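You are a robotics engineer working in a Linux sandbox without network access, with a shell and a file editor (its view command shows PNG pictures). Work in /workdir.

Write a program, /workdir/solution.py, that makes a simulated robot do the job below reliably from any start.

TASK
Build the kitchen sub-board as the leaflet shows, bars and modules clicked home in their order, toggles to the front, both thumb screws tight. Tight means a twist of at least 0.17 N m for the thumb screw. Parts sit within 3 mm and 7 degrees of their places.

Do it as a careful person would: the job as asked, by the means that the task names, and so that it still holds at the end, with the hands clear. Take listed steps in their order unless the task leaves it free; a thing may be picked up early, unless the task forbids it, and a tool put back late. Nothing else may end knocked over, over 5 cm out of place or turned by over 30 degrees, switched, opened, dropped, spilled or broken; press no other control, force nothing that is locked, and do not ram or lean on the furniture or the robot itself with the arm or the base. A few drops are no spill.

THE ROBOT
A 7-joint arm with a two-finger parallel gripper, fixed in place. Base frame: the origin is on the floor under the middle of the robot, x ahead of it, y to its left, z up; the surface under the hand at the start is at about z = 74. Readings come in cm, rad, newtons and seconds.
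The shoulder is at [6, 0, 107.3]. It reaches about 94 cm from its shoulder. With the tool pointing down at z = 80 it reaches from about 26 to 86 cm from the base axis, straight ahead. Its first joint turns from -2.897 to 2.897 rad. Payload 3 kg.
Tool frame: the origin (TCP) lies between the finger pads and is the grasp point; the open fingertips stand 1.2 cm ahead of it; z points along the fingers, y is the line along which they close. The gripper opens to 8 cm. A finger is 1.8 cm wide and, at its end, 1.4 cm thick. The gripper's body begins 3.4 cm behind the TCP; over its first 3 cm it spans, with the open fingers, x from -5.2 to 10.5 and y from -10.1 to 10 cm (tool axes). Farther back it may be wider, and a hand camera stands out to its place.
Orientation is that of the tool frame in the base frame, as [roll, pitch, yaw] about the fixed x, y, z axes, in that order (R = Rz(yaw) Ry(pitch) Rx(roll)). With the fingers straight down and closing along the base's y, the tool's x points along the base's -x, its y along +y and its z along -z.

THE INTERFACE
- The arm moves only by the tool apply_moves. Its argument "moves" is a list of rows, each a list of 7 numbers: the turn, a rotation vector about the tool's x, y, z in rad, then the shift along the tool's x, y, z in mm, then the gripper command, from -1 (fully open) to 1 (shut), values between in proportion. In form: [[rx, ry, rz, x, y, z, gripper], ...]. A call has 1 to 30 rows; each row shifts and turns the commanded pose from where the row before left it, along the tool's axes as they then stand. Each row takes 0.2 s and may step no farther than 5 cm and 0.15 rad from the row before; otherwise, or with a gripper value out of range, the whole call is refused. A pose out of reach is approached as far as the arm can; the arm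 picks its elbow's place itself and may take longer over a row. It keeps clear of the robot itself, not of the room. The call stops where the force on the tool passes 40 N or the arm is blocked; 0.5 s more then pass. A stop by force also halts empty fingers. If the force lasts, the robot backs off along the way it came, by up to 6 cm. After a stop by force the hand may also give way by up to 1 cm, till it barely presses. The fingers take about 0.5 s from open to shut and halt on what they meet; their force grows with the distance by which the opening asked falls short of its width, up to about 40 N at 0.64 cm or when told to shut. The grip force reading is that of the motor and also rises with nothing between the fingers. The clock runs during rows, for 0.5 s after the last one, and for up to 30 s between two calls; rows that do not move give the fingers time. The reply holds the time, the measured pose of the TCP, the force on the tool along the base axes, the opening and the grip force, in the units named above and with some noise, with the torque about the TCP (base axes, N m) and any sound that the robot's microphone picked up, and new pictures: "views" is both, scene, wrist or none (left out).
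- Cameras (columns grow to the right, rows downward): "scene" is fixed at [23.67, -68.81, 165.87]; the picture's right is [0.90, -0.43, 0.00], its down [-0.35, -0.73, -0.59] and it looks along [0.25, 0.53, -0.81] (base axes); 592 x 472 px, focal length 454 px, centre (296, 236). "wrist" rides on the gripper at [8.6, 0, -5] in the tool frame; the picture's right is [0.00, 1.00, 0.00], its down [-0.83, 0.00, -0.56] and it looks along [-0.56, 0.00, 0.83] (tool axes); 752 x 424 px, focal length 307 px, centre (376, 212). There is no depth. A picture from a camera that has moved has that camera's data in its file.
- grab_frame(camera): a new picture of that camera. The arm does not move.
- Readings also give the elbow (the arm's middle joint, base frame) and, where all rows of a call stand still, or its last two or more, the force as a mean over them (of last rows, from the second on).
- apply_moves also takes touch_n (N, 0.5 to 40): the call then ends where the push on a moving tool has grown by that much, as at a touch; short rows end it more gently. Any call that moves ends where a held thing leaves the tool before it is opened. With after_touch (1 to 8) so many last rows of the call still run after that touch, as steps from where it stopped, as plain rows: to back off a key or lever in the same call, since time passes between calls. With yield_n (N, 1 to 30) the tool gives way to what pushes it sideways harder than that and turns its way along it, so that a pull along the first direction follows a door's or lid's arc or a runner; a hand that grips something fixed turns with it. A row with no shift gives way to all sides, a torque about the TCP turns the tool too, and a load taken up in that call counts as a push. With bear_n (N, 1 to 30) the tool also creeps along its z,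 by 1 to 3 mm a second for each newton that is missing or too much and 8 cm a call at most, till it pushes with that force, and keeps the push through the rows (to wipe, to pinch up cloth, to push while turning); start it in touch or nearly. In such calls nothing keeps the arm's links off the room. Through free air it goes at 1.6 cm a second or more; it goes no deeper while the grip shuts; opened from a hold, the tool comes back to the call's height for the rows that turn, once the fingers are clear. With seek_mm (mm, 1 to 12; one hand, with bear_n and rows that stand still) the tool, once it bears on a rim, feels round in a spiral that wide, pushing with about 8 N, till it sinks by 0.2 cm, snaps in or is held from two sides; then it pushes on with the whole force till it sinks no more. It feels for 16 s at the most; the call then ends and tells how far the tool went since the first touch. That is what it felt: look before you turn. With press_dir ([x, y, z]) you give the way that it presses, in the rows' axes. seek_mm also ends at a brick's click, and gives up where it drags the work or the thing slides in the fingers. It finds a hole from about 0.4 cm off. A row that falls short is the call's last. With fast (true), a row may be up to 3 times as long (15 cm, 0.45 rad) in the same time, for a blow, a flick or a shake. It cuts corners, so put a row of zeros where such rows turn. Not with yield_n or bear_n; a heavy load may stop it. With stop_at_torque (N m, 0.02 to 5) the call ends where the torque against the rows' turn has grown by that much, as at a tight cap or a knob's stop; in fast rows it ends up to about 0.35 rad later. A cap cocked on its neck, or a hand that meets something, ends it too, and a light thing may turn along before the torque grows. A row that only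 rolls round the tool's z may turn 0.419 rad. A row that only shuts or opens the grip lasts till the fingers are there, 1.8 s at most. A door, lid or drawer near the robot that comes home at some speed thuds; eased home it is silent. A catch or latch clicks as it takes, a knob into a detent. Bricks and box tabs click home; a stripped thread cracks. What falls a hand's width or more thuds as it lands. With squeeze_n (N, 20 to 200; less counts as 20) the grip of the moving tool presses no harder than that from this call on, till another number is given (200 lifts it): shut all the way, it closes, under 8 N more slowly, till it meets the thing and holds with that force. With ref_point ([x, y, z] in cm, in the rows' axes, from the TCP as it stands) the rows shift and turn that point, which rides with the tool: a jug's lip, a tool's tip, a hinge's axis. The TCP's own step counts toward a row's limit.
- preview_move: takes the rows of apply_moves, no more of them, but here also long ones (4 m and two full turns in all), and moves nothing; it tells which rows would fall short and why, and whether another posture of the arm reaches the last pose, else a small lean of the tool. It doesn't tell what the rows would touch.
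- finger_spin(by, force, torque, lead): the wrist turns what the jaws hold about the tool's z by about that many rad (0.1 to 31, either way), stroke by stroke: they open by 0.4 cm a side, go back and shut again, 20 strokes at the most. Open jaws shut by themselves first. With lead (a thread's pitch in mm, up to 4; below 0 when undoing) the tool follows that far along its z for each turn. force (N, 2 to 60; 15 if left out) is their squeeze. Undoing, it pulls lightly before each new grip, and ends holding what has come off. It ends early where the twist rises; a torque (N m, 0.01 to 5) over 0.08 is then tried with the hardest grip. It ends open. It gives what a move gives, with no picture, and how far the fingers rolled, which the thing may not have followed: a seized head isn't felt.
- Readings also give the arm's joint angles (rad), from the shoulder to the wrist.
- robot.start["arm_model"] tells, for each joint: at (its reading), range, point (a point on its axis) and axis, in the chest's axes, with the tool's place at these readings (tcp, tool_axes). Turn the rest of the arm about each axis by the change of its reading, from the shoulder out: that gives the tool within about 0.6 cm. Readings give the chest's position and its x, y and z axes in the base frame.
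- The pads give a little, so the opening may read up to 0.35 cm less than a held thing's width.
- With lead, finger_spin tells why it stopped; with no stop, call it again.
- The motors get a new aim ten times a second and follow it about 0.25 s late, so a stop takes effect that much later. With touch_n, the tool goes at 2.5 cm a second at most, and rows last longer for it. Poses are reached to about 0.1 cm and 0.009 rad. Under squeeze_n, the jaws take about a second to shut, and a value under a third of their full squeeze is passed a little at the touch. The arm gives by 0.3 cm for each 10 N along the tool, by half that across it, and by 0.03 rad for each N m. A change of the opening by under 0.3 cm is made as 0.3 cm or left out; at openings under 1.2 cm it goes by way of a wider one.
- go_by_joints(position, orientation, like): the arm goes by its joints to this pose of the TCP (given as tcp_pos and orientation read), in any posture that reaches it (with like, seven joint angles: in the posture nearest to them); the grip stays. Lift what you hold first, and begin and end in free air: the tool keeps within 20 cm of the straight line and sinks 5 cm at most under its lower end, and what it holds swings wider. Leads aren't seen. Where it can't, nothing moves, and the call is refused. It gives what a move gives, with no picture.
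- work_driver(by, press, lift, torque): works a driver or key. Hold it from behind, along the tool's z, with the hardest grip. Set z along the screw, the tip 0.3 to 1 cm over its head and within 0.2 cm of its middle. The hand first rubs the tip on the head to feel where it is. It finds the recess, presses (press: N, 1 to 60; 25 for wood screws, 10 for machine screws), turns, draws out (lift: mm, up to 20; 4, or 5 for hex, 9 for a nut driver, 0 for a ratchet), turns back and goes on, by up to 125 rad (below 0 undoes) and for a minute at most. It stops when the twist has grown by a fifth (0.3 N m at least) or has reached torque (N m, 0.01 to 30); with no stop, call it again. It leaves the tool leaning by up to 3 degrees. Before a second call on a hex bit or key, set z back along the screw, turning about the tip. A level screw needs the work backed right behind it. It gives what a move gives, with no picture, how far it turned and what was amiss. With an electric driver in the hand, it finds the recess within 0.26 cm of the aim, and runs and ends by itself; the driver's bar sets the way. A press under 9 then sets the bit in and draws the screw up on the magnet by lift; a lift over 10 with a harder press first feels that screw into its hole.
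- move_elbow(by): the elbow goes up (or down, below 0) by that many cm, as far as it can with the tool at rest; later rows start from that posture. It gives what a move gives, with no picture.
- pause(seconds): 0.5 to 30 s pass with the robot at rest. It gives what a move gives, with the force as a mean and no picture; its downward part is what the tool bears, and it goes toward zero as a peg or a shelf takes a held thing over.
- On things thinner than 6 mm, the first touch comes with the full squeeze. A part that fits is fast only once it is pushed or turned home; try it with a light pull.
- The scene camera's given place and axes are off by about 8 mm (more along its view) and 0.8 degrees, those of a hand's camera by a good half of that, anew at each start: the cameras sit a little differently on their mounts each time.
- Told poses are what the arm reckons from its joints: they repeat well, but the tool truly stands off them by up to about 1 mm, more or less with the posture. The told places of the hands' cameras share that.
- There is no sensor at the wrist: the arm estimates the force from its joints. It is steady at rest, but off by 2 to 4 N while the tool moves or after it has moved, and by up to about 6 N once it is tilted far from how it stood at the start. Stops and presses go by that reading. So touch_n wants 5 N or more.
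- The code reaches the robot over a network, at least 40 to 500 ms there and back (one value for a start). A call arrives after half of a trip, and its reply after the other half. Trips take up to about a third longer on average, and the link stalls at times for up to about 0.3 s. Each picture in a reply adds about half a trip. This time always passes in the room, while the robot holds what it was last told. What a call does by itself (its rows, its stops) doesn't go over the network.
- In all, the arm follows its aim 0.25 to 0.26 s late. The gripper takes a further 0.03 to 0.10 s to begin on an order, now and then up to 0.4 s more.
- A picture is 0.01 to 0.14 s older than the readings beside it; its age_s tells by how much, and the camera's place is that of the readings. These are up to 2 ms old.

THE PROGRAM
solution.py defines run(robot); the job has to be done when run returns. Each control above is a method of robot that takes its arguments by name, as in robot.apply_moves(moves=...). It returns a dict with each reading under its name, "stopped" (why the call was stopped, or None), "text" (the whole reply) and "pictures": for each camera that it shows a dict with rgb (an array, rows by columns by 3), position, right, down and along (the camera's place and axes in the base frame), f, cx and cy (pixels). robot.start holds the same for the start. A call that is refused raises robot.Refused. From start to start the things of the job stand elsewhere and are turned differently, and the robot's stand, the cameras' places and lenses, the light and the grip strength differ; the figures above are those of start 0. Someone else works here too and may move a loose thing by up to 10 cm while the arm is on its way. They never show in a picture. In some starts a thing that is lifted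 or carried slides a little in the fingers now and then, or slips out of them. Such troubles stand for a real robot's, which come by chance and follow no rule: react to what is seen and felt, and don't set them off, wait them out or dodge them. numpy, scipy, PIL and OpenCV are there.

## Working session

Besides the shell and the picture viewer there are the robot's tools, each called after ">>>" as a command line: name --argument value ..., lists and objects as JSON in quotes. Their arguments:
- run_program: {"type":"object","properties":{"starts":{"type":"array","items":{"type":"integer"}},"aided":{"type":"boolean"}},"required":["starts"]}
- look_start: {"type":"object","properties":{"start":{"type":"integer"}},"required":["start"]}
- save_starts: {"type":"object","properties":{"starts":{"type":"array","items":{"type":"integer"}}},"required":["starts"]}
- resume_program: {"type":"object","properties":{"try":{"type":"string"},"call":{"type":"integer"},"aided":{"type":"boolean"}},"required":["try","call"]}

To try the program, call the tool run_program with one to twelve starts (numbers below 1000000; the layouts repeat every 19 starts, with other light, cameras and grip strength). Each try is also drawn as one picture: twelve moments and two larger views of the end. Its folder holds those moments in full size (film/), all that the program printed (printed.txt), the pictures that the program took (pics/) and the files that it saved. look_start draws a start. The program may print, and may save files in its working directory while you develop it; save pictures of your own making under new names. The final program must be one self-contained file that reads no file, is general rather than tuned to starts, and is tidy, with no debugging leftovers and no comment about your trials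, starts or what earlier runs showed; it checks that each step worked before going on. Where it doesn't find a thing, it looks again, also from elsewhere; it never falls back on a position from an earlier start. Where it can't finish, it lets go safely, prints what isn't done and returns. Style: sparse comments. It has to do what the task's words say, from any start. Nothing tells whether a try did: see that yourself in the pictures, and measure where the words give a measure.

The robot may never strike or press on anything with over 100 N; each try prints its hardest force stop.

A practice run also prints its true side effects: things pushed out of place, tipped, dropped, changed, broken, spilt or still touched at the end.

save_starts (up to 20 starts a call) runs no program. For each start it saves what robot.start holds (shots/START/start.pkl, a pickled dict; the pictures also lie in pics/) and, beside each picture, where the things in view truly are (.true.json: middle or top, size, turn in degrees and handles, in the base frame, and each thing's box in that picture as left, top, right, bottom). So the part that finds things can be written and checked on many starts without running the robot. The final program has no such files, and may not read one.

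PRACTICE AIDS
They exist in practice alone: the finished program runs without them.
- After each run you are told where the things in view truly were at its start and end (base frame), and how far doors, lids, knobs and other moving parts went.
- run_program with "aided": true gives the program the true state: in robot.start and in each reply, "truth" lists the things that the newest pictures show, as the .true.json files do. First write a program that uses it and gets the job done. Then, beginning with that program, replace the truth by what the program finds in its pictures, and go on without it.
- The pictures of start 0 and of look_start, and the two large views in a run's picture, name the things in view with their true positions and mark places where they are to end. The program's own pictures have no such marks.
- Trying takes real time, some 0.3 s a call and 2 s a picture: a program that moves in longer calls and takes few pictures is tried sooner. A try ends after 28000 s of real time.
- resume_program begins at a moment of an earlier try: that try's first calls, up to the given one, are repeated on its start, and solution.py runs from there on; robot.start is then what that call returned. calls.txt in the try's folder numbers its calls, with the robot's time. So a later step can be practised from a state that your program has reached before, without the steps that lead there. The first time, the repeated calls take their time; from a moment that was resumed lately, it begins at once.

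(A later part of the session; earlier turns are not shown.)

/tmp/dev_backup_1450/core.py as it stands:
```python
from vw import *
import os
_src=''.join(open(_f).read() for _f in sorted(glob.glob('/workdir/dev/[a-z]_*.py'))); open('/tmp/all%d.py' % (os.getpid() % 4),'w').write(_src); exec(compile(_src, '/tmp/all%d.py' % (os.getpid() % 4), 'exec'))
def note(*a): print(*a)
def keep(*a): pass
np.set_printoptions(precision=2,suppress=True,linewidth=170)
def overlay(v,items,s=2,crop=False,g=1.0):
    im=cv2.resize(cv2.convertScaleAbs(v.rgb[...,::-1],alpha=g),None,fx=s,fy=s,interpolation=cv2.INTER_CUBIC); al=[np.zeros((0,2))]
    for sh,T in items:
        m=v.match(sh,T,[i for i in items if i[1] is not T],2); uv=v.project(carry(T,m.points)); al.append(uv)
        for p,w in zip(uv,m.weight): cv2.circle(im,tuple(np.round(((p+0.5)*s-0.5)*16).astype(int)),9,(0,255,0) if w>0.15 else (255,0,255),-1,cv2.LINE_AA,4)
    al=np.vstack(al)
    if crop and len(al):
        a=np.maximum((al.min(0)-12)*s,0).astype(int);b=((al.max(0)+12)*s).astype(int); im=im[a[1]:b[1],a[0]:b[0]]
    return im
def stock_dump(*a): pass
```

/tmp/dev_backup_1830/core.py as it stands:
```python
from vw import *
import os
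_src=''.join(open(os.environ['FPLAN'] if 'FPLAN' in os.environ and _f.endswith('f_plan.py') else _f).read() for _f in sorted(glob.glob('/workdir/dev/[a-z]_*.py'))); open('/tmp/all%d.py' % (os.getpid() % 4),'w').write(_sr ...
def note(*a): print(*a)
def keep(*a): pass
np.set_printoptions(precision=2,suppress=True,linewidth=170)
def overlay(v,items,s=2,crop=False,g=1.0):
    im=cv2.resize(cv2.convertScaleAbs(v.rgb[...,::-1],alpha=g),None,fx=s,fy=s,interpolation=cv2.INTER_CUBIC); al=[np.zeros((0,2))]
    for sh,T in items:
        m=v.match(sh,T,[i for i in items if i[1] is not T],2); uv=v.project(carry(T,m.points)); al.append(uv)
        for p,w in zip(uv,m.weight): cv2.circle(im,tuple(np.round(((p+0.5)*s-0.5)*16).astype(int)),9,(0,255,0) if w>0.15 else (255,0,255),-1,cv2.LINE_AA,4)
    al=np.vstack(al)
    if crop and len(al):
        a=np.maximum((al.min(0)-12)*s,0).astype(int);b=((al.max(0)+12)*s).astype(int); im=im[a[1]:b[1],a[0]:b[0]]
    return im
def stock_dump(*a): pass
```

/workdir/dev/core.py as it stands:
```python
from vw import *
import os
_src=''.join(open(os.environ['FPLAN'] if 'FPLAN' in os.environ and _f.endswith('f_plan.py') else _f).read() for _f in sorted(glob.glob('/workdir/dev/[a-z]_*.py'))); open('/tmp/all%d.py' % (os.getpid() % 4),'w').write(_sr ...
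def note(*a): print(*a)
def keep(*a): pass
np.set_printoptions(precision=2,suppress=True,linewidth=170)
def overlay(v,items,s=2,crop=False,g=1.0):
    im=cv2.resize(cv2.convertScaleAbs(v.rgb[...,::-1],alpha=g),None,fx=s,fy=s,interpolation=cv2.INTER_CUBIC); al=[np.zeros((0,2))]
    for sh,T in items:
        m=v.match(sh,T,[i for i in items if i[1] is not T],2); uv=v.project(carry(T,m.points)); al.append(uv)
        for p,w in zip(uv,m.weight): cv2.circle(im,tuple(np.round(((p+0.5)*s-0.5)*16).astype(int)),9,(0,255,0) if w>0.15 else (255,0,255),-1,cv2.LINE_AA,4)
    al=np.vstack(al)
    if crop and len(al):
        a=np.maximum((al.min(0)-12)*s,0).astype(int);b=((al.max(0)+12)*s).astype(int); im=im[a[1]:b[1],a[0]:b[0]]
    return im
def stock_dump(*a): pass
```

```bash
cd /workdir; grep -v "anyhow" runs/044_start87/log.txt | cut -c1-200 | awk '$1>308 && $1<683' | head -60; cat dev/f_plan.py | sed -n 1,215p
```

```text
330 TROUBLE the grommet is not in sight [15.82 79.48 96.51] t=898
377   short [0.3  0.15 0.02] [-0.  0.  0.] [ 0.51  1.01 -0.55  0.85  0.4   1.87 -0.15] [0.31] False
378   elbow [ 0.51  1.01 -0.55  0.85  0.4   1.87 -0.15] [ 0.44  0.98 -0.4   0.85  0.28  1.85 -0.11] [34.71, 11.2, 118.21] [34.91, 10.19, 118.47] 119.21
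430   short [ 0.02  0.14 -0.28] [-0.01  0.   -0.  ] [ 1.26 -0.17  0.05  2.57  0.02  0.73  1.21] [0.47] False
482 add doubtful grommet 0.28 [13.76 24.21 76.3 ]
482 == grommet final [0.  0.  2.3] 0.98 [21.34] [13.76 24.21 76.3 ] t=1408
484   relook 0.14/0.28 [ 4.44 -6.36 -0.  ] 0.18
487   second 0.08 [-1.27 -0.49  0.04] 0.53
489   width 0.55 0.10 off [-0.46 -0.07 -0.66] [-0.21  0.06  0.03]
490 TROUBLE the grommet does not come with the fingers [13.56 24.5  77.24] t=1436
504   short [-0.22  0.04  0.29] [ 0.   -0.01  0.01] [ 1.07  0.53 -0.31  1.34  0.16  1.63 -0.03] [0.84] False
517   short [0.2  0.23 0.03] [-0.    0.   -0.01] [ 1.34  0.78  0.1   0.86 -0.13  1.59 -0.59] [0.32] False
549   short [ 0.28  0.05 -0.18] [ 0. -0.  0.] [ 0.78 -0.23 -0.26  2.59 -0.07  0.88  0.06] [0.45] False
596   short [-0.25  0.04  0.19] [-0.  0.  0.] [ 1.41  1.01  0.13  0.75 -0.1   1.87  0.04] [0.24] False
644 add doubtful grommet 0.30 [-2.63 21.41 81.59]
644 == grommet aside [0.   0.97 1.24] 2.47 [58.32] [-2.63 21.41 81.59] t=1938
647   elbow [ 0.72  1.36  1.61  2.48 -1.18  2.33 -2.66] [ 0.72  1.36  1.61  2.48 -1.18  2.33 -2.65] [23.8, 26.5, 114.2] [23.8, 26.5, 114.2] 138.92
649   elbow [ 0.72  1.36  1.61  2.48 -1.18  2.33 -2.65] [ 0.72  1.36  1.61  2.48 -1.18  2.33 -2.65] [23.8, 26.5, 114.2] [23.8, 26.5, 114.2] 138.91
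649   short [ 0.41 -7.04 -0.65] [-0.16 -0.09  0.34] [ 0.72  1.36  1.61  2.48 -1.18  2.33 -2.65] [0.21] True
650   elbow [ 0.72  1.36  1.61  2.48 -1.18  2.33 -2.65] [ 0.72  1.36  1.61  2.48 -1.18  2.33 -2.65] [23.8, 26.5, 114.2] [23.8, 26.5, 114.2] 138.91
652   elbow [ 0.72  1.36  1.61  2.48 -1.18  2.33 -2.65] [ 0.72  1.36  1.61  2.48 -1.18  2.33 -2.65] [23.8, 26.5, 114.2] [23.8, 26.5, 114.2] 138.91
654   elbow [ 0.72  1.36  1.61  2.48 -1.18  2.33 -2.65] [ 0.72  1.36  1.61  2.48 -1.18  2.33 -2.65] [23.8, 26.5, 114.2] [23.8, 26.5, 114.2] 138.91
656   elbow [ 0.72  1.36  1.61  2.48 -1.18  2.33 -2.65] [ 0.72  1.36  1.61  2.48 -1.18  2.33 -2.65] [23.8, 26.5, 114.2] [23.8, 26.5, 114.2] 138.91
656   short [ 0.41 -7.04 -0.65] [-0.16 -0.09  0.34] [ 0.72  1.36  1.61  2.48 -1.18  2.33 -2.65] [0.21] True
657   elbow [ 0.72  1.36  1.61  2.48 -1.18  2.33 -2.65] [ 0.72  1.36  1.61  2.48 -1.18  2.33 -2.65] [23.8, 26.5, 114.2] [23.8, 26.5, 114.2] 138.91
659   unwound 0.35 [-16.82  31.88  89.68] [ 0.79  1.72  1.72  2.45 -1.5   2.13 -2.53]
660   elbow [ 0.79  1.72  1.72  2.45 -1.5   2.13 -2.53] [ 0.79  1.72  1.72  2.45 -1.5   2.13 -2.53] [22.31, 28.1, 104.02] [22.41, 28.09, 103.99] 139.07
662   elbow [ 0.79  1.72  1.72  2.45 -1.5   2.13 -2.53] [ 0.79  1.72  1.72  2.45 -1.5   2.13 -2.53] [22.41, 28.09, 103.99] [22.41, 28.09, 103.99] 139.07
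662   far short [ 13.34 -10.5    0.74] [-0.29 -0.66  0.46] [ 0.79  1.72  1.72  2.45 -1.5   2.13 -2.53]
662 TROUBLE the arm fell short [-16.8   31.86  89.67] t=1977
665   elbow [ 0.81  1.62  1.83  2.42 -1.36  2.12 -2.53] [ 0.81  1.61  1.83  2.42 -1.36  2.12 -2.53] [22.21, 28.31, 108.01] [22.09, 28.41, 108.01] 139.72
667   elbow [ 0.81  1.61  1.83  2.42 -1.36  2.12 -2.53] [ 0.81  1.61  1.83  2.42 -1.36  2.12 -2.53] [22.09, 28.41, 108.01] [22.09, 28.41, 108.01] 139.71
667   far short [ 4.89 -3.38  1.52] [-0.23  0.31  1.31] [ 0.81  1.61  1.83  2.42 -1.36  2.12 -2.53]
669   elbow [ 0.81  1.61  1.83  2.42 -1.36  2.12 -2.53] [ 0.81  1.61  1.83  2.42 -1.36  2.12 -2.53] [22.09, 28.41, 108.01] [22.09, 28.41, 108.01] 139.71
671   elbow [ 0.81  1.61  1.83  2.42 -1.36  2.12 -2.53] [ 0.81  1.61  1.83  2.42 -1.36  2.12 -2.53] [22.09, 28.41, 108.01] [22.09, 28.41, 108.01] 139.71
671   far short [ 4.89 -3.38  1.52] [-0.23  0.31  1.31] [ 0.81  1.61  1.83  2.42 -1.36  2.12 -2.53]
672   unwound 0.35 [-16.87  31.8   94.54] [ 0.81  1.61  1.83  2.42 -1.36  2.12 -2.53]
674   elbow [ 0.81  1.61  1.83  2.42 -1.36  2.12 -2.53] [ 0.81  1.61  1.83  2.42 -1.36  2.12 -2.53] [22.09, 28.41, 108.01] [22.09, 28.41, 108.01] 139.72
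676   elbow [ 0.81  1.61  1.83  2.42 -1.36  2.12 -2.53] [ 0.81  1.61  1.83  2.42 -1.36  2.12 -2.53] [22.09, 28.41, 108.01] [22.09, 28.41, 108.01] 139.72
676   far short [ 4.85 -3.38  1.41] [-0.23  0.31  1.31] [ 0.81  1.61  1.83  2.42 -1.36  2.12 -2.53]
676 TROUBLE the arm fell short [-16.83  31.8   94.65] t=1989
678   elbow [ 0.81  1.61  1.83  2.42 -1.36  2.12 -2.53] [ 0.81  1.61  1.83  2.42 -1.36  2.12 -2.53] [22.09, 28.41, 108.01] [22.09, 28.41, 108.01] 139.72
680   elbow [ 0.81  1.61  1.83  2.42 -1.36  2.12 -2.53] [ 0.81  1.61  1.83  2.42 -1.36  2.12 -2.53] [22.09, 28.41, 108.01] [22.09, 28.41, 108.01] 139.72
680   far short [ 4.85 -3.38  1.41] [-0.23  0.31  1.31] [ 0.81  1.61  1.83  2.42 -1.36  2.12 -2.53]
681   elbow [ 0.81  1.61  1.83  2.42 -1.36  2.12 -2.53] [ 0.81  1.61  1.83  2.42 -1.36  2.12 -2.53] [22.09, 28.41, 108.01] [22.09, 28.41, 108.01] 139.72


# ---------------------------------------------------------------- choosing grips

CRUISE, RELEASE, SKIM = 10.8, 0.5, 0.12
LIFT = pose(Z) - np.eye(4)
DOWN = rot(X * np.pi)
Grips = collections.namedtuple('Grips', 'poses costs width')


def clear_grips(shape, poses, costs, width):
    """Of these tool poses in a shape's frame, those at which only the pads will touch it."""
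    free = hand_blocks(width + 1.2, width + 0.4).gaps(poses, Blocks([(shape, np.eye(4))]), 0.3).min(1) > 0.15
    return Grips(np.array(poses)[free], np.array(costs)[free], width)


def pinch_grips(shape, pinch):
    """The tool poses that lay both pads flat on a pinch."""
    lo, hi = np.sort(np.reshape(pinch[:6], (3, 2)), axis=1).T
    across, small = np.eye(3)[pinch[6]], shape.radius < 2.5
    width = float((hi - lo) @ across)
    face = np.prod(hi - lo) / width
    spots = np.array(list(itertools.product(*[
        [(a + b) / 2] if k else np.linspace(a - 0.9, b + 0.9, 21 if small or b - a < 1.5 else 15)
        for a, b, k in zip(lo, hi, across)])))
    pad = np.array(list(itertools.product(np.linspace(-0.84, 0.84, 17), [0], np.linspace(-0.68, 1.13, 17))))
    poses, costs = [], []
    for quarter, turn, side in itertools.product(range(4), (0, 15, 30, 35, 45, 55, 60, 75), (-1, 1)):
        ahead = rot(across * np.radians(90 * quarter + turn)) @ np.roll(across, 1)
        R = np.c_[np.cross(side * across, ahead), side * across, ahead]
        points = spots[:, None] + pad @ R.T
        touching = ((points > lo) & (points < hi)).all(2)
        area = 3.5 * touching.mean(1)
        centre = touching @ pad / np.maximum(touching.sum(1), 1)[:, None]
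        lever = np.linalg.norm(np.cross(spots + centre @ R.T - shape.middle, across), axis=1)
        cost = 2.5 * np.exp(-area / min(1, face / 2)) + 0.1 * lever + 0.1 * (turn % 15 > 0)
        cost += 0.4 * np.abs(centre[:, 0]) + 0.1 * np.abs(centre[:, 2] - 0.2)
        for k in np.flatnonzero(area > min(0.25 if small else 0.6, 0.35 * face)):
            poses.append(pose(spots[k], R)), costs.append(cost[k])
    return clear_grips(shape, poses, costs, width)


@functools.lru_cache(None)
def grips_of(kind):
    return [pinch_grips(kind.shape, pinch) for pinch in kind.pinches]


def level_heading(T):
    return heading(T[:, np.abs(T[2, :3] * (0.3, 1, 1)).argmin()])


def rough_grips(thing):
    """Holds with level jaws across any part of a thing, also with the very tips; it may turn as they shut."""
    shape, cell, far = thing.shape, 0.12, 3000
    steps = np.arange(-shape.radius - 1.3, shape.radius + 1.3, cell)
    x, z = np.meshgrid(steps, steps, indexing='ij')
    columns, rows = np.indices(x.shape) % 3 == 0
    found = collections.defaultdict(list)
    turns = level_heading(thing.T) + np.arange(12) * np.pi / 12
    for turn, lean in itertools.product(() if thing.kind is COVER else turns, 0.3 * np.arange(-3, 4)):
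        R = thing.T[:3, :3].T @ rot(Z * turn) @ rot(Y * lean) @ DOWN
        aside = np.c_[x.ravel(), 0 * x.ravel(), z.ravel() + 0.22] @ R.T / far
        sides = [far - shape.cast(shape.middle + far * y, aside - y)[0] for y in (R[:, 1], -R[:, 1])]
        sides = np.maximum(sides, -99).reshape(2, *x.shape)
        cover = ndimage.uniform_filter((sides[0] > -99) * 1.0, 15)
        sides = ndimage.maximum_filter(sides, (1, 15, 15))
        width = sides.sum(0) + 0.05
        slope = (width - ndimage.minimum_filter(width, 3)) / cell
        taper = np.minimum(width - ndimage.minimum_filter(width, 7), 0.7)
        cost = 2 * (1 - cover) + 3 * np.exp(-cover / 0.12) + 2 * taper + slope + 0.2 * np.abs(x)
        cost += 2 * (1 - np.abs(R[:, 1]).max()) + np.maximum(width - 6.5, 0)
        fair = (cover > 0.06) & (width > 0.7) & (width < 7.65) & (slope < 1.2)
        fair &= (columns | (cover < 0.15)) & (rows | (cover < 0.45))
        spots = shape.middle + np.dstack([x, (sides[0] - sides[1]) / 2, z])[fair] @ R.T
        for spot, price, span in zip(spots, cost[fair], np.ceil(width[fair] / 0.15) * 0.15):
            found[span] += [(pose(spot, R * (side, side, 1)), price) for side in (1, -1)]
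    return [clear_grips(shape, *zip(*options), width) for width, options in found.items()]


def tilts(poses):
    return np.arccos(np.clip(-poses[:, 2, 2], -1, 1))


def table_room(poses, width):
    heights = hand_blocks(width + 1.2).heights(poses)
    return np.minimum(heights[:, :6].min(1, initial=9), heights[:, 6:].min(1, initial=9) - 0.3)


def table_cost(poses, width, least=SKIM):
    """The cost of these tool poses over a bare table."""
    cost = np.full(len(poses), np.inf)
    fair = np.flatnonzero((tilts(poses) < 1.1) & (np.abs(poses[:, 2, 1]) < 0.72))
    room = table_room(poses[fair], width)
    lean = 0.5 * tilts(poses[fair]) ** 2 + 2 * np.abs(poses[fair, 2, 1])
    cost[fair] = np.where(room > least, lean + 2 * np.maximum(0.35 - room, 0) + 8 * np.maximum(SKIM - room, 0), np.inf)
    return cost


def landing_cost(poses, width):
    """The same for setting down, where a thing may be let go a hair above the table."""
    return table_cost(poses, width, -0.2)


class Rest:
    """A way to rest on the table: how often a thing must then be set down anew until it stands upright,
    and a few grips (tool poses and widths) that lead on."""

    def __init__(self, T):
        self.T, self.steps, self.onward = shifted(T, Z * TABLE), 0 if T[2, 2] > 0.99 else 9, []

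    def choose_onward(self, kind, prices):
        options = {}
        for S, (g, price) in itertools.product(kind.same, zip(grips_of(kind), prices)):
            cost = g.costs + table_cost(self.T @ S @ g.poses, g.width) + price
            for j in np.flatnonzero(np.isfinite(cost)):
                T = self.T @ S @ g.poses[j]
                key = tuple(np.round(T[:3, :3].ravel(), 1))
                if cost[j] < options.get(key, (np.inf,))[0]:
                    options[key] = cost[j], shifted(T, -Z * TABLE), g.width
        self.onward = [option[1:] for option in sorted(options.values(), key=lambda o: o[0])[:4]]


@functools.lru_cache(None)
def rests_of(kind):
    rests = [Rest(T) for T in kind.rests()]
    landings = {rest: [landing_cost(rest.T @ g.poses, g.width) for g in grips_of(kind)] for rest in rests}
    for rest in (rest for rest in rests if rest.steps == 0):
        fitting = [np.where((tilts(g.poses) < FITS[kind].lean) & (np.abs(g.poses[:, 1, 1]) > 0.9)
                            & (g.width > 1 or kind is not SCREW), 3 * tilts(g.poses), np.inf) for g in grips_of(kind)]
        if kind is SCREW:
            landings[rest] = fitting
        else:
            rest.choose_onward(kind, fitting)
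    for steps in range(3):
        goals = [rest for rest in rests if rest.steps == steps]
        for rest in (rest for rest in rests if goals and rest.steps == 9):
            rest.choose_onward(kind, [np.min(costs, 0) for costs in zip(*map(landings.get, goals))])
            rest.steps = steps + 1 if rest.onward else 9
    # A screw stands only in a hole.
    return [rest for rest in rests if rest.steps < 9 and not (kind is SCREW and rest.steps == 0)]


class Move:
    """Take the thing, which lies at `source`, by the tool pose `grip` in its frame."""

    def __init__(self, thing, source, grip, width, opening):
        self.thing, self.source, self.grip, self.width, self.opening = thing, source, grip, width, opening
        self.final, self.rough, self.blockers, self.shun = False, False, [], None


class Planner:
    def __init__(self, model, things):
        self.model, self.things = model, things
        self.spots, self.failed, self.dragged, self.used = np.zeros((0, 3)), [], [], collections.defaultdict(list)

    def obstacles(self, *apart):
        rest = [thing for thing in self.things if thing not in apart]
        return Blocks([thing.body for thing in rest], rest)

    def gaps(self, poses, opening, width, blocks):
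        """The gaps to all blocks while the hand comes straight down to each pose and shuts."""
        hand, gaps = hand_blocks(opening, width), np.inf
        for height in (0, 1.5, 4, 8):
            gaps = np.minimum(gaps, hand.gaps(poses + height * LIFT, blocks, 0.8))
        return gaps

    def passes(self, poses, opening, body):
        """Whether the open hand can go straight up from each pose without brushing what it held."""
        hand, own = hand_blocks(opening), Blocks([body])
        heights = (0, 0.4, 0.8, 1.2, 1.6, 2.2, 3, 4)
        return np.all([hand.gaps(poses + height * LIFT, own, 0.3).min(1) > 0.1 for height in heights], 0)

    def forearm_room(self, q):
        """The gap that the forearm keeps at these joint angles."""
        limbs = self.model.limbs(q)
        room = self.obstacles().distances(limbs.reshape(-1, 3)).reshape(len(q), -1).min(1)
        return np.minimum(room, limbs[..., 2].min(1) - TABLE - 5) - 7

    def reach_cost(self, poses):
        """Joints near their limits cost more, and so does a wrist that is straight or rolled far, since it may flip."""
        q, ease = self.model.postures(poses)
        roll, bend = np.abs(q[:, 4]), q[:, 5]
        cost = 2 * np.maximum(0.35 - ease, 0) + 3 * np.maximum(0.25 - bend, 0) + 2 * np.maximum(roll - 1.1, 0)
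        cost[(ease < 0.08) | (roll > 2.15) | (bend < -0.4) | (self.forearm_room(q) < 1)] = np.inf
        fair = np.flatnonzero(np.isfinite(cost))
        if len(fair):
            cost[fair[self.model.solve(poses[fair] + CRUISE * LIFT, q[fair], 20)[1] < 0.04]] = np.inf
        return cost

    def repeat_cost(self, poses):
        """Tool poses like those that have failed cost more, and are barred after the second time."""
        count = sum((np.linalg.norm((poses - T)[:, :3, 3], axis=1) < 0.8) & (np.abs(poses[:, :3, 1] @ T[:3, 1]) > 0.9)
                    for T in self.failed)
        return np.where(count > 1, np.inf, count)

    def ranked(self, thing, price, rough):
        """Batches of the ways to take a thing, cheapest first; `price` adds what the grips cost later on."""
        batches = []
        ways = ([np.eye(4)], rough_grips(thing)) if rough else (thing.kind.same, grips_of(thing.kind))
        for S, grips in itertools.product(*ways):
            source = thing.T @ S
            poses = source @ grips.poses
            cost = grips.costs + table_cost(poses, grips.width) + self.repeat_cost(poses)
            ids = np.flatnonzero(np.isfinite(cost))
            if len(ids):
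                cost = cost[ids] + price(grips.poses[ids], grips.width)
                order = np.argsort(cost)[:np.isfinite(cost).sum()]
                batches += [(cost[k], source, grips.poses[ids[k]], grips.width)
                            for k in np.array_split(order, len(order) // 150 + 1) if len(k)]
        return sorted(batches, key=lambda batch: batch[0][0])

    def best(self, thing, price, fits=None, blocked=False, rough=False):
        """The cheapest way to take a thing. With `blocked`, loose things may be in the way at a cost."""
        blocks, least, best = self.obstacles(thing), np.inf, None
        loose = np.array([blocked and not o.fitted and o.kind in LOOSE[:-1] for o in blocks.owners])
```

```bash
cd /workdir; cp -r dev /tmp/dev_backup_2145; sed -n 215,440p dev/f_plan.py
```

```text
        loose = np.array([blocked and not o.fitted and o.kind in LOOSE[:-1] for o in blocks.owners])
        for cost, source, grips, width in self.ranked(thing, price, rough):
            if cost[0] >= least:
                break
            if fits:
                cost = cost + fits(grips, width)
            for margin, extra in ((1.2, 0.0), (0.7, 0.6), (2.4, 0.8)):
                ids = np.flatnonzero(cost + extra < least)
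                if not len(ids):
                    continue
                poses, opening = source @ grips[ids], min(width + margin, 8)
                gaps = self.gaps(poses, opening, width, blocks)
                room = gaps[:, ~loose].min(1) * self.passes(poses, opening, thing.body)
                room *= table_room(poses, opening - 1.2) > SKIM
                hits = [{blocks.owners[j] for j in np.flatnonzero(loose & (row < 0.3))} for row in gaps]
                total = cost[ids] + extra + np.maximum(0.7 - room, 0) * 1.5
                total[room <= (0.06 if rough else 0.15)] = np.inf
                total += [sum(2 + o.shape.radius / 4 for o in hit) for hit in hits]
                fair = np.flatnonzero(total < least)
                if len(fair):
                    total = total[fair] + self.reach_cost(poses[fair])
                    if total.min() < least:
                        least, k = total.min(), fair[total.argmin()]
                        best = Move(thing, source, grips[ids[k]], width, opening)
                        best.blockers, best.rough = sorted(hits[k], key=self.things.index), rough
        return best

    def fit_cost(self, thing, poses, width):
        """The cost of these tool poses for letting go of a thing at its place."""
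        room = self.gaps(poses, width + RELEASE, width, self.obstacles(thing)).min(1)
        cost = np.where(room > 0, 3 * np.maximum(0.3 - room, 0), np.inf)
        if np.isfinite(cost).any():
            cost[room > 0] += self.reach_cost(poses[room > 0])
        return cost

    def direct(self, thing, goal):
        """A move that brings a thing to its place in one go, with the camera over the free end of the rail."""
        def price(grips, _):
            poses = goal @ grips
            side = 0.2 * (1 - poses[:, :3, 0] @ goal[:3, 0]) * (thing.shape.high[1] > 2)
            firm = np.linalg.norm(grips[:, :3, 3] - thing.shape.middle, axis=1) < (1.4 if thing.kind is GROMMET else 99)
            return np.where(firm & (tilts(poses) < FITS[thing.kind].lean), tilts(poses) + side, np.inf)

        move = self.best(thing, price, lambda grips, width: self.fit_cost(thing, goal @ grips, width))
        if move:
            move.final = True
        return move

    def rest_costs(self, kind, grips, width):
        return np.array([landing_cost(rest.T @ grips, width) + 10 * rest.steps for rest in rests_of(kind)])

    def free_spots(self, thing, shun):
        blocks = self.obstacles(thing)
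        tops = blocks.centre[:, 2] + blocks.placed(np.eye(4))[2][0, :, 2] - TABLE
        spots, edge = self.spots[:, :2], self.spots[:, 2]
        points = np.c_[spots, np.full(len(spots), TABLE)]
        apart = np.minimum(blocks.distances(points + Z), blocks.distances(points + 3 * Z)) - thing.shape.radius
        crowd = (np.maximum(np.clip(2.5 * tops, 5, 13) - apart, 0)).max(1)
        radius = np.linalg.norm(spots - self.model.shoulder[:2], axis=1)
        cost = 0.4 * crowd + 0.1 * np.maximum(np.abs(radius - 56) - 10, 0) + 0.1 * np.maximum(14 - edge, 0)
        cost += 0.03 * np.linalg.norm(points - thing.middle, axis=1)
        cost += sum(np.linalg.norm(spots - point[:2], axis=1) < 8 for point in self.used[thing.kind])
        if shun is not None:
            cost += 0.3 * np.maximum(22 - np.linalg.norm(points - shun, axis=1), 0)
        cost[(apart.min(1) < 1) | (edge < thing.shape.radius + 3)] = np.inf
        best = np.argsort(cost)[:min(40, np.isfinite(cost).sum())]
        return points[best], cost[best]

    def resting_place(self, move, hold):
        """Where to set a thing down, as nearly upright as the hold allows and handy for the next grip."""
        thing, grip = move.thing, inv(hold)
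        points, spot_costs = self.free_spots(thing, move.shun)
        if not len(points):
            return None
        frames = np.array([flat(*point, turn) for point in points for turn in np.arange(16) * np.pi / 8])
        blocks, costs = self.obstacles(thing), self.rest_costs(thing.kind, grip[None], move.width)[:, 0]
        rests = [] if move.rough else [rests_of(thing.kind)[k] for k in np.argsort(costs)[:np.isfinite(costs).sum()]]

        def hand_cost(poses, width):
            room = self.gaps(poses, width + 1.2, width, blocks).min(1)
            return np.where(room > 0.2, 3 * (0.8 - room) + self.reach_cost(poses), np.inf)

        for rest in rests + [Rest(thing.kind.resting(move.source[2, :3]))]:
            goals = frames @ shifted(rest.T, Z * (max(0, SKIM - table_room(rest.T @ grip, move.width)[0]) - TABLE))
            poses = goals @ grip
            outward = poses[:, :2, 3] - self.model.shoulder[:2]
            outward /= np.linalg.norm(outward, axis=1)[:, None]
            cost = np.repeat(spot_costs, 16) + hand_cost(poses, move.width)
            cost += ((0.3 * poses[:, :2, 0] - 0.5 * poses[:, :2, 2]) * outward).sum(1)
            fair = np.argsort(cost)[:min(200, np.isfinite(cost).sum())]
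            if len(fair):
                onward = np.minimum([hand_cost(frames[fair] @ T, w) for T, w in rest.onward] or [0 * fair], 6)
                return goals[fair[(cost[fair] + onward.min(0) + 0.3 * onward.mean(0)).argmin()]]
        return None

    def any_grip(self, thing, blocked=False, rough=False):
        def price(grips, width):
            return 0 if rough else np.minimum(self.rest_costs(thing.kind, grips, width).min(0), 40)

        return self.best(thing, price, blocked=blocked, rough=rough)

    def aside(self, thing):
        """A move that takes a thing to set it down elsewhere, or first whatever is in the way of that."""
        shun = None
        for _ in range(4):
            move = self.any_grip(thing) or self.any_grip(thing, True) or self.any_grip(thing, True, True)
            if not move:
                break
            if not move.blockers:
                move.shun = shun
                return move if self.resting_place(move, inv(move.grip)) is not None else None
            shun, thing = thing.middle, move.blockers[0]
        return None

    def touches(self, thing):
        """Tool poses that set the shut fingertips on top of a thing, and their costs."""
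        cell = max(0.3, thing.shape.radius / 14)
        steps = np.arange(-thing.shape.radius - 1, thing.shape.radius + 1, cell)
        spots = np.stack(np.meshgrid(steps, steps), 2)
        eye = thing.middle + 3000 * Z
        rays = np.c_[spots.reshape(-1, 2) / 3000, -np.ones(len(steps) ** 2)]
        top = eye[2] - thing.shape.cast(carry(inv(thing.T), eye), rays @ thing.T[:3, :3])[0].reshape(len(steps), -1)
        highest = ndimage.maximum_filter(top, 2 * int(1.2 / cell) + 1)
        level = ndimage.maximum_filter(top, 3) > highest - 0.25
        outward = unit((thing.middle - self.model.shoulder) * (1, 1, 0))
        poses, costs = [], []
        for (i, j), turn, lean in itertools.product(np.argwhere(level), np.arange(12) * np.pi / 6, (0, 0.3)):
            R = rot(np.cross(outward, Z) * lean) @ rot(Z * turn) @ DOWN
            poses.append(pose(np.r_[thing.middle[:2] + spots[i, j], highest[i, j] + 0.8 * lean] - 1.2 * R[:, 2], R))
            costs.append(np.linalg.norm(spots[i, j]) / thing.shape.radius + lean + (top[i, j] < highest[i, j] - 0.25))
        poses = np.array(poses)
        costs = costs + self.repeat_cost(poses)
        costs[hand_blocks(0).gaps(poses - 0.2 * LIFT, self.obstacles(thing), 0.2).min(1) < 0.1] = np.inf
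        if np.isfinite(costs).any():
            costs[np.isfinite(costs)] += self.reach_cost(poses[np.isfinite(costs)])
        return poses[np.isfinite(costs)], costs[np.isfinite(costs)]

    def slides(self, thing, T, lift):
        """Where a thing can be slid to from `T`, over whatever is lower than `lift`: each shift with its first
        straight leg, the simplest first."""
        blocks, own = self.obstacles(thing), Blocks([(thing.shape, T)])
        tight = min(own.gaps(pose(lift * Z), blocks, 0.1).min(), 0) - 0.05
        lengths = np.r_[np.arange(0.2, 4, 0.2), np.arange(4, 18.1, 0.4)]
        stops = (5, 10, 16, 24, 34, 99) if lift < 1 else (16, 24, 34, 99)
        table, queue, seen = KDTree(self.spots[:, :2]), [(0.0, (0.0, 0.0, 0.0), ())], set()
        while queue:
            cost, by, first = heapq.heappop(queue)
            cell = tuple(np.round(np.divide(by, 0.6)))
            if cell in seen:
                continue
            seen.add(cell)
            if first:
                yield np.array(by), np.array(first)
            for turn in heading(self.things[0].T[:, 0]) + np.arange(12) * np.pi / 6:
                ends = by + lengths[:, None] * rot(Z * turn)[:, 0]
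                edge = self.spots[table.query((thing.middle + ends)[:, :2])[1], 2]
                room = own.gaps([pose(end + lift * Z) for end in ends], blocks, 0.1).min(1)
                free = np.cumprod((room > tight) & (edge >= min(6, edge[0]))).sum()
                for k in {min(k, free - 1) for k in stops} if free > stops[0] / 2 else ():
                    heapq.heappush(queue, (cost + 4 + 0.3 * lengths[k], tuple(ends[k]), first or tuple(ends[k])))

    def pushes(self, thing, ahead):
        """Tool poses that set the shut fingertips low behind a thing, and their costs."""
        hand, own, levels = hand_blocks(0), Blocks([thing.body]), carry(thing.T, thing.shape.corners)[:, 2]
        poses, costs = [], []
        heights = np.linspace(levels.min() + 0.25, min(levels.max() - 0.4, levels.min() + 2.5), 5)
        for quarter, aside, height in itertools.product(range(4), 0.4 * np.arange(-2, 3), heights):
            point = thing.middle - ahead * (thing.shape.radius + 2) + aside * np.cross(Z, ahead)
            poses.append(pose((*point[:2], height + 1.2), rot(Z * (heading(ahead) + quarter * np.pi / 2)) @ DOWN))
            costs.append(abs(aside) + 0.5 * (height - heights[0]) + 0.2 * (quarter % 2))
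        poses = np.array(poses)
        for _ in range(10):
            poses[:, :3, 3] += np.outer(hand.gaps(poses, own, 2).min(1) - 0.3, ahead)
        free = (self.gaps(poses, 0, 0, self.obstacles(thing)).min(1) > 0.12) & self.passes(poses, 0, thing.body)
        costs = np.where(free, costs + self.reach_cost(poses), np.inf)
        return poses[np.isfinite(costs)], costs[np.isfinite(costs)]

    def drag(self, thing):
        """For a thing that cannot be gripped: a tool pose behind it or on it, the shift that slides it towards
        a place where it can be, and whether the fingertips bear on it."""
        blocks, middle = self.obstacles(thing), thing.middle
        tops, top_costs = self.touches(thing)
        grips = [(source @ grips[::len(grips) // 60 + 1], width) for rough in (False, True)
                 for _, source, grips, width in self.ranked(thing, lambda *_: 0, rough)]

        def clear_way(poses, costs, leg):
            tools = poses[np.argsort(costs)[:400]]
            for share in np.linspace(1, 0, int(np.linalg.norm(leg) / 1.5) + 2, endpoint=False):
                if len(tools):
                    tools = tools[hand_blocks(0).gaps(pose(leg * share) @ tools, blocks, 0.2).min(1) > 0.1]
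            return tools[:1]

        @functools.lru_cache(None)
        def handling(*leg):
            ahead, leg = unit(leg), np.array(leg)
            off = np.abs(np.cross(tops[:, :3, 3] - middle, ahead)[:, 2])
            ways = [(T, leg + 0.5 * ahead, False) for T in clear_way(*self.pushes(thing, ahead), leg + 0.3 * ahead)]
            # Under the fingertips a thing lags behind, so they go farther where there is room.
            shifts = [leg + extra * ahead for extra in (min(np.linalg.norm(leg), 2) + 0.5, 0.5, 0)]
            drags = ((T, by, True) for by in shifts for T in clear_way(tops, top_costs + off / 2, by))
            ways += itertools.islice(drags, 1)
            tried = sum(np.linalg.norm(middle - start) < 0.6 and ahead @ unit(by) > 0.8 for start, by in self.dragged)
            return ways[tried] if tried < len(ways) else None

        def handy(change):
            tools = np.concatenate([np.zeros((0, 4, 4))] + [
                (change @ T)[hand_blocks(min(width + 0.7, 8), width).gaps(change @ T, blocks, 0.3).min(1) > 0.12]
                for T, width in grips])
            return len(tools) > 1 and np.isfinite(self.reach_cost(tools[::len(tools) // 200 + 1])).sum() > 1

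        # A thing that is slid against a wall of the case turns square to it.
        skew = wrap(4 * (heading(self.things[0].T[:, 0]) - level_heading(thing.T))) / 4
        for lift, turn in [(0.25, 0)] + [(0.25, skew)] * bool(0.02 < abs(skew) < 0.35) + [(1.3, 0), (7, 0)]:
            square = turned(np.eye(4), Z * turn, middle)
            slides = [s for s in itertools.islice(self.slides(thing, square @ thing.T, lift), 150) if handling(*s[1])]
            for by, leg in sorted(slides, key=lambda s: handling(*s[1])[2] or (s[0] != s[1]).any()):
                if handy(shifted(square, by + (lift - 0.25) * Z)):
                    self.dragged.append((middle, leg))
                    note('  slide', lift, turn, by @ self.things[0].T[:3, :3], leg @ self.things[0].T[:3, :3], handling(*leg)[2])  # dev
                    return handling(*leg)
        self.dragged.clear()
        return None
```

```bash
cd /workdir; grep -l "go_by_joints" runs/*/calls.txt runs/*/solution.py dev/*.py 2>/dev/null | head; for r in runs/03[5-9]* ; do echo $r; head -c 600 $r/log.txt 2>/dev/null; done | cut -c1-220 | head -40; grep -n "def table" -A32 dev/d_find.py; cat dev/harness.py
```

```text
runs/003_start0/calls.txt
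runs/039_start78/calls.txt
runs/003_start0/solution.py
runs/038_start78/solution.py
runs/039_start78/solution.py
dev/p2.py
runs/035_start78
runs/036_start78
runs/037_start78
runs/038_start78
1   swung [ 44.31  53.55 115.78] [ 1.62  0.34 -0.89  1.57 -2.54 -0.5   0.1 ] 38.47
1   refused solution.py", line 2453, in call
    r = f(**k); self.n += 1
           ~~~~~~~~~~~~^^
Refused: it found no way there; nothing moved

1   refused solution.py", line 2453, in call
    r = f(**k); self.n += 1
           ~~~~~~~~~~~~^^
1   swung [ 44.31  53.55 115.78] [ 1.62  0.34 -0.89  1.57 -2.54 -0.5   0.1 ] 38.47
1   unwound [ 44.31  53.55 115.78] [ 1.62  0.34 -0.89  1.57 -2.54 -0.5   0.1 ]
2 real 3s cpu 0s 84 MB
39:    def table(self):
40-        wood = cv2.morphologyEx((self.share(WOOD, 0) > 0.6).astype(np.uint8), cv2.MORPH_OPEN, np.ones((9, 9)))
41-        return cv2.fillConvexPoly(np.zeros_like(wood), cv2.convexHull(cv2.findNonZero(wood)), 1) > 0
42-
43-    def spots(self):
44-        """A grid of points on the table, each with its distance from the edge."""
45-        inside = ndimage.distance_transform_edt(np.pad(self.table(), 1))[1:-1, 1:-1] * self.cell
46-        stride = int(2.5 / self.cell)
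47-        rows, columns = (stride * k for k in np.nonzero(inside[::stride, ::stride]))
48-        return np.c_[carry(self.corner, np.c_[columns, rows, 0 * rows] * self.cell)[:, :2], inside[rows, columns]]
49-
50-    def guesses(self, kind, rest, count, taken=False, swing=np.pi):
51-        """The likeliest poses of a kind that rests so, with scores up to 1."""
52-        groups, anchor = stencil(kind.shape, rest)
53-        found = self.share(groups[0][0], anchor[2])
54-        stride = 2 if kind.shape.radius > 3 else 1
55-        rows, columns = (stride * k for k in np.nonzero(((found > 0.3) & np.logical_not(taken))[::stride, ::stride]))
56-        if not len(rows):
57-            return []
58-        turns = np.arange(-swing, swing, np.clip(0.5 / kind.shape.radius, 0.07, 0.17))
59-        scores = np.ones((len(turns), len(rows)), np.float32)
60-        pad = int(2 * kind.shape.radius / self.cell) + 8
61-        width = self.size[0] + 2 * pad
62-        index = (rows + pad) * width + columns + pad
63-        padded = {}
64-        for colour, weight, points in groups:
65-            total = np.zeros_like(scores)
66-            for x, y, z in points - (anchor[0], anchor[1], 0):
67-                key = colour, round(z / self.cell)
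68-                if key not in padded:
69-                    seen = self.share(None, z) > 0.005
70-                    value = self.share(colour, z) if colour >= 0 else 1 - self.share(-colour, z)
71-                    padded[key] = np.pad(np.where(seen, value, 0.4), pad, constant_values=0.4).ravel()


import pickle, time, glob, os, sys, traceback
np.set_printoptions(precision=2, suppress=True, linewidth=200)
KINDS = {k.name: k for k in LOOSE + [BLOCK, CASE, LEAFLET]}
class Counter:
    def __init__(self, robot): self._r, self.n, self.start, self.Refused, self.truth = robot, 0, robot.start, robot.Refused, []
    def __getattr__(self, name):
        f = getattr(self._r, name)
        def call(**k):
            r = f(**k); self.n += 1
            if r.get('truth'): self.truth = r['truth']
            return r
        return call
ROBOT = None
def note(*a):
    s = ' '.join(['%d' % ROBOT.n] + [str('%.2f' % x if isinstance(x, (float, np.floating)) else x) for x in a])
    open('log.txt', 'a').write(s + '\n')
    if str(a[0]).startswith(('DONE', 'real')): print(s[:150], flush=True)
class Pk(pickle.Pickler):
    def persistent_id(self, o):
        if isinstance(o, Kind): return ('k', o.name)
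        if isinstance(o, Shape):
            for k in KINDS.values():
                if k.shape is o: return ('s', k.name)
        if isinstance(o, Counter): return ('r', 0)
        if isinstance(o, type) and o.__name__ in ('Job', 'Arm', 'Thing', 'Planner', 'Kinematics', 'Move', 'View'): return ('c', o.__name__)
class Un(pickle.Unpickler):
    def persistent_load(self, p):
        return KINDS[p[1]] if p[0] == 'k' else KINDS[p[1]].shape if p[0] == 's' else ROBOT if p[0] == 'r' else globals()[p[1]]
def checkpoint(job, name=''):
    reply, job.arm.reply = job.arm.reply, None
    Pk(open('ck%d.pkl' % ROBOT.n, 'wb')).dump((ROBOT.n, job)); job.arm.reply = reply
    open('checkpoints.txt', 'a').write('%d %s\n' % (ROBOT.n, name))
def restore(run, n):
    n, job = Un(open(glob.glob('/workdir/runs/%s*/ck%d.pkl' % (run, n))[0], 'rb')).load()
    ROBOT.n = n; job.arm.reply = ROBOT.start
    return job
def keep(name, view, items):
    pickle.dump(dict(rgb=view.rgb, tool=view.tool, mount=view.mount, opening=view.opening, f=view.f,
                     items=[([k.name for k in KINDS.values() if k.shape is s][0], T) for s, T in items]), open('v%04d_%s.pkl' % (ROBOT.n, name), 'wb'))
def stock_dump(job, views, point):
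    pickle.dump(dict(point=point, truth=ROBOT.truth, things=[(t.kind.name, t.T, t.merit, t.fitted) for t in job.things], mount=job.arm.mount,
                     views=[dict(rgb=v.rgb, tool=v.tool, opening=v.opening, f=v.f) for v in views]), open('stock%04d.pkl' % ROBOT.n, 'wb'))
main = run
def run(robot):
    global ROBOT
    ROBOT = Counter(robot); t = time.time()
    try: main(ROBOT)
    except Exception: note(traceback.format_exc()); print(traceback.format_exc()[-200:])
    import resource
    note('real %.0fs cpu %.0fs %d MB' % (time.time() - t, time.process_time(), resource.getrusage(0).ru_maxrss // 1024))
```

```bash
cd /workdir; for s in 82 84; do grep -n -i "force on the tool\|40 N\|passed" runs/044_start$s/calls.txt | cut -c1-220 | head -5; done; head -3 runs/044_start82/calls.txt | cut -c1-250; grep -h "spin\|check" runs/044_start8[24]/log.txt | cut -c1-170; grep -n "^CASE" -B22 -A3 dev/b_parts.py | cut -c1-160; grep -n "^FITS" -B8 -A14 dev/b_parts.py
```

```text
1 1.1 s apply_moves
2 4.5 s apply_moves
3 5.7 s apply_moves
631   spin 19.55 [ 0.5  -0.42 -3.5 ] 
632   spin 15.71 [ 0.7  -0.62 -5.5 ] 
633   spin 3.32 [ 0.6  -1.22 -6.2 ] the twist at the wrist rose to the torque asked for
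634   check 0.19 the twist at the wrist rose to the torque asked for
664   spin 16.58 [ 0.46 -0.97 -1.06] 
665   spin 15.71 [ 0.56 -0.77 -3.86] 
666   spin 5.43 [ 0.76 -0.67 -4.16] the twist at the wrist rose to the torque asked for
667   check 0.02 the twist at the wrist rose to the torque asked for
697   spin 19.37 [ 0.15 -0.37 -1.25] 
698   spin 15.71 [ 0.15 -0.17 -2.55] 
699   spin 2.46 [ 0.35 -0.57 -3.05] the twist at the wrist rose to the torque asked for
700   check 0.02 the twist at the wrist rose to the torque asked for
774   spin 19.90 [-0.32 -0.54 -2.89] 
775   spin 15.71 [-0.32 -0.44 -4.29] 
776   spin 2.36 [-0.22 -0.44 -5.29] the twist at the wrist rose to the torque asked for
777   check 0.02 the twist at the wrist rose to the torque asked for
96-        pinches = both(lambda s: [(-w, w, 2.28 * s, 4.09 * s, 3.02, 4.39, 1)])
97-        pinches += [(-w, w, -4.09, 4.09, 0.5, 3.02, axis) for axis in (0, 2)]
98-    else:
99-        pinches = [(-w, w, -2.24, 2.24, 4.39, 6.59, 1)] + [(-w, w, -2.24, 2.24, 0.5, 6.59, axis) for axis in (0, 2)]
100-    plain = colour is None
101-    return Kind(name, module_shape(w, colour, socket), count, (Z, X, -X, Y, -Y) + (-Z,) * plain,
102-                alike=Z if plain else None, pinches=pinches)
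103-
104-
105-def bar(name, colour):
106-    brass = (-3.79, 3.79, -0.41, 0.41, 1.79, 2.36)
107-    foot = (-3.99, 3.99, -0.69, 0.69, 0, 1.79)
108-    shape = Shape([foot + (colour,), brass + (YELLOW,)], marks=[brass[:4] + (2.36, 2.37, METAL)])
109-    pinches = [foot + (1,), brass + (1,), brass[:4] + (0, 2.36, 2)]
110-    return Kind(name, shape, 1, (Z, Y, X, -Z), HALF_TURN, pinches=pinches)
111-
112-
113-def whole(x, y, z, axes):
114-    return [(-x, x, -y, y, 0, z, axis) for axis in axes]
115-
116-
117-HALF_TURN = [Z * np.pi]
118:CASE = Kind('case', case_shape())
119-LEAFLET = Kind('leaflet', Shape([(-21, 21, -14.85, 14.85, 0, 0.15, WHITE)]), ups=[(0, 0.866, 0.5)])
120-LEGEND = Kind('picture of the finished row', Shape(
121-    [(0.55 * k - 3.3, 0.55 * k - 2.75, -0.47, 0.47, 0, 0.15, colour) for k, colour in enumerate(
140-             2, (Z, -Z, (1.6, 0, 1.02), X), [Z * k * np.pi / 6 for k in range(1, 12)],
141-             pinches=[(-0.3, 0.3, -1.22, 1.22, 1.6, 2.6, 1), (-0.1, 0.1, -0.2, 0.2, 0, 1.2, 1)], perch=0.8)
142-LOOSE = [COVER, MAIN, C32, C20, C16, C10, SAFETY, CARTRIDGE, NEUTRAL, EARTH, BLANK, CARRIER, GROMMET, SCREW]
143-
144-# How a part goes in: the height at which it enters its guides, the height that shows it is in them, how far it keeps
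145-# off its neighbour till then, the push (N) while it is held, the most that the hand may lean, whether it clicks,
146-# where the fingertips can press it home, and the least merit that it has in a picture once it is there.
147-Fit = collections.namedtuple('Fit', 'entry inside aside force lean clicks spot merit', defaults=[0.22])
148:FITS = {
149-    GROMMET: Fit(2.54, 1.0, 0, 15, 0.1, False, (0, 0, 2.47), 0.4),
150-    **dict.fromkeys((NEUTRAL, EARTH), Fit(0.75, 0.4, 0, 8, 0.1, True, (0, 0, 2.37))),
151-    **dict.fromkeys((MAIN, SAFETY, C32, C20, C16, C10, BLANK), Fit(0.98, 0.35, 0.4, 28, 0.1, True, (0.3, 0.9, 6.6))),
152-    CARRIER: Fit(0.98, 0.35, 0.4, 28, 0.1, True, (0.35, 0, 3.02)),
153-    CARTRIDGE: Fit(1.37, 0.9, 0.4, 28, 0.1, True, (0.35, 0, 3.57)),
154-    COVER: Fit(1.85, 0.6, 0, 8, 0.6, False, (0, 3.6, 2.48)),
155-    SCREW: Fit(1.2, 0.68, 0, 6, 0.63, False, None)}
156-
157-
158-class Step:
159-    """A place in the case's frame, with the thing that fills it and how the work on it has gone."""
160-
161-    def __init__(self, kind, place):
162-        self.kind, self.place, self.thing = kind, place, None
```

```bash
cd /workdir/dev; export OMP_NUM_THREADS=1; ls ../runs/044_start84 | grep "v070\|v07[12]"; python sv.py 044_start84 0708_,0704_ 90 2.5 2>&1 | tail -3; cat sv.py | head -30
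```

```text
v0702_after.pkl
v0726_grasp.pkl
  File "/workdir/dev/vw.py", line 7, in sheet
    h = max(i.shape[0] for i in ims); w = max(i.shape[1] for i in ims)
ValueError: max() iterable argument is empty
from core import *
KINDS = {k.name: k for k in LOOSE + [BLOCK, CASE, LEAFLET]}
def loadv(f):
    d = pickle.load(open(f, 'rb'))
    v = View(dict(rgb=d['rgb'], right=X, down=Y, along=Z, position=0 * X, f=d['f'], cx=376, cy=212), d['mount'], d['tool']); v.opening = d['opening']; v.hide_fingers(0.15)
    return v, [(KINDS[n].shape, T) for n, T in d['items']]
if __name__ == '__main__':
    # usage: run pattern[,pattern] [half-size px] [scale] [raw]
    fs = sorted(f for p in sys.argv[2].split(',') for f in glob.glob('/workdir/runs/%s*/v*%s*.pkl' % (sys.argv[1], p))); ims = []
    h = int(sys.argv[3]) if len(sys.argv) > 3 else 110; s = float(sys.argv[4]) if len(sys.argv) > 4 else 2
    for f in fs[:12]:
        v, items = loadv(f); im = overlay(v, [] if len(sys.argv) > 5 else items, s)
        u = np.clip(v.project(carry(items[0][1], items[0][0].middle)), (h, min(h, 212)), (752 - h, 424 - min(h, 212)))
        ims.append(lab(im[int((u[1] - min(h, 212)) * s):int((u[1] + min(h, 212)) * s), int((u[0] - h) * s):int((u[0] + h) * s)], os.path.basename(f)[1:-4] if len(fs) < 2 else f.split('/')[-2][4:] + ' ' + os.path.basename(f)[1:-4]))
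    sheet(ims, min(len(ims), max(1, int(1400 / (2 * h * s)))))
```

```bash
cd /workdir; awk '$1>=702' runs/044_start84/log.txt | cut -c1-170 | head -24; grep -n "def case_shape" -A26 dev/b_parts.py; grep -h "touch\|seek\|press\|tip" runs/044_start82/log.txt | awk '{print}' | grep -i "passed\|40" | head
```

```text
702   after 0.70 [-0.17 -0.39  0.7 ] home True
702 == thumb screw final [0.24 0.   2.8 ] 2.44 [0.] [ 5.66 57.2  75.31] t=1548
704   relook 0.50/0.60 [-0.01 -0.16 -0.  ] 0.00
708   second 0.05 [ 0.03 -0.01 -0.04] 0.00
708 TROUBLE the thumb screw is not between the fingers [ 5.44 57.16 76.87] t=1560
720 add thumb screw 0.69 [-0.56 56.66 75.3 ] [ 0. -0. -1.]
720 == thumb screw aside [ 0.7   0.   -0.45] 0.40 [60.] [-0.56 56.66 75.3 ] t=1586
722   relook 0.61/0.60 [-0.23  0.02  0.  ] 0.00
726   second 0.47 [ 0.06 -0.03  0.13] 0.00
728   width 0.32 35.20 off [ 0.43 -0.09 -0.32] [ 0.16  0.07 -0.11]
732   in hand 0.00 0.00 [0. 0. 0.] [ 0. -0. -0.]
736   down [-0.39 -0.32  0.16] [-0.7 -2.1 -0.3] True [ 3.5  60.09 75.22] [1. 0. 0.]
750 add thumb screw 0.63 [ 2.34 60.82 75.22] [ 1. -0.  0.]
750 == thumb screw final [1.08 0.   2.94] 2.44 [55.] [ 2.34 60.82 75.22] t=1656
752   relook 0.68/0.60 [0.13 0.28 0.  ] 0.64
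756   second 0.63 [-0.34 -0.45  0.4 ] 0.43
757   width 2.38 20.90 off [ 0.32  0.38 -0.95] [-0.38 -0.41  0.41]
761   in hand 0.62 0.62 [0.28 0.07 0.47] [-0.01  0.31  0.  ]
764   in hand 0.60 0.60 [-0.09  0.11  0.1 ] [-0.01  0.02  0.  ]
764   case 0.80 [0.45 0.43 0.23]
768   over [-0.17 -0.06 15.35] F [ 0.85 -1.13 -0.8 ] 
769   touch [ 0.33 -0.76  5.05] F [ 1.41 -1.98 -0.6 ] 9: the force on the tool changed by as much a
774   spin 19.90 [-0.32 -0.54 -2.89] 
775   spin 15.71 [-0.32 -0.44 -4.29] 
31:def case_shape():
32-    boxes = [(-15, 15, -9.75, 9.75, 0, 1.12, OTHER), (-13.5, 13.5, -8.3, 8.3, 1.12, FLOOR, WHITE),
33-             (-11.13, 11.13, -1.7, 1.7, 2.22, 2.32, WHITE), (-10.8, 10.8, -3.6, -2.41, FLOOR, 1.75, ORANGE)]
34-    boxes += both(lambda s: [(13.2 * s, 13.5 * s, -8.3, 8.3, FLOOR, WALL_TOP, WHITE),
35-                             (-13.5, 13.5, 8 * s, 8.3 * s, FLOOR, 2.08, WHITE)])
36-    boxes += both(lambda s: [(a, b, 8 * s, 8.3 * s, 2.08, WALL_TOP, WHITE)
37-                             for a, b in ((-13.5, -6.635), (-4.365, 4.365), (6.635, 13.5))])
38-    boxes += [(x - 0.085, x + 0.085, -3.4, -2.6, 1.75, FIN_TOP - 0.02, ORANGE) for x in np.arange(-9.9, 10, 1.8)]
39-    rounds = [(x, y, 0.68, FLOOR, 6.38, WHITE) for x, y in POSTS] + [(x, y, 0.24, 6.38, 6.39, BLACK) for x, y in POSTS]
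40-    rounds += both(lambda s: [(x + 2.8 * s, y, 0.25, FLOOR, FLOOR + 0.75, WHITE) for x, y in PEGS])
41-    marks = [(x - 2, x + 2, y - 0.4, y + 0.4, FLOOR, FLOOR + 0.01, colour)
42-             for (x, y), colour in zip(PEGS, (BLUE, GREEN))]
43-    return Shape(boxes, rounds, marks)
44-
45-
46-def cover_shape():
47-    boxes = both(lambda s: [(-13.5, 13.5, 2.32 * s, 8.3 * s, 2.42, 2.48, WHITE),
48-                            (10.85 * s, 13.5 * s, -2.32, 2.32, 2.42, 2.48, WHITE),
49-                            (-13.5, 13.5, 8 * s, 8.3 * s, 0, 2.42, WHITE),
50-                            (13.2 * s, 13.5 * s, -8, 8, 0, 2.42, WHITE),
51-                            (-2.96, 2.96, 5.13 * s, 5.85 * s, 2.48, 3.85, WHITE)])
52-    return Shape(boxes, [(x, y, 0.29, 2.48, 2.49, BLACK) for x, y in POSTS])
53-
54-
55-class Kind:
56-    """A type of part. `ups` are its own directions that may point up when it rests. `same` are turns that
57-    leave it as it was, `alike` a half turn that only its marks give away. `pinches` are boxes that the
540   touch [ 0.15 -0.05  1.17] F [ 0.35 -2.2   6.9 ] 
```

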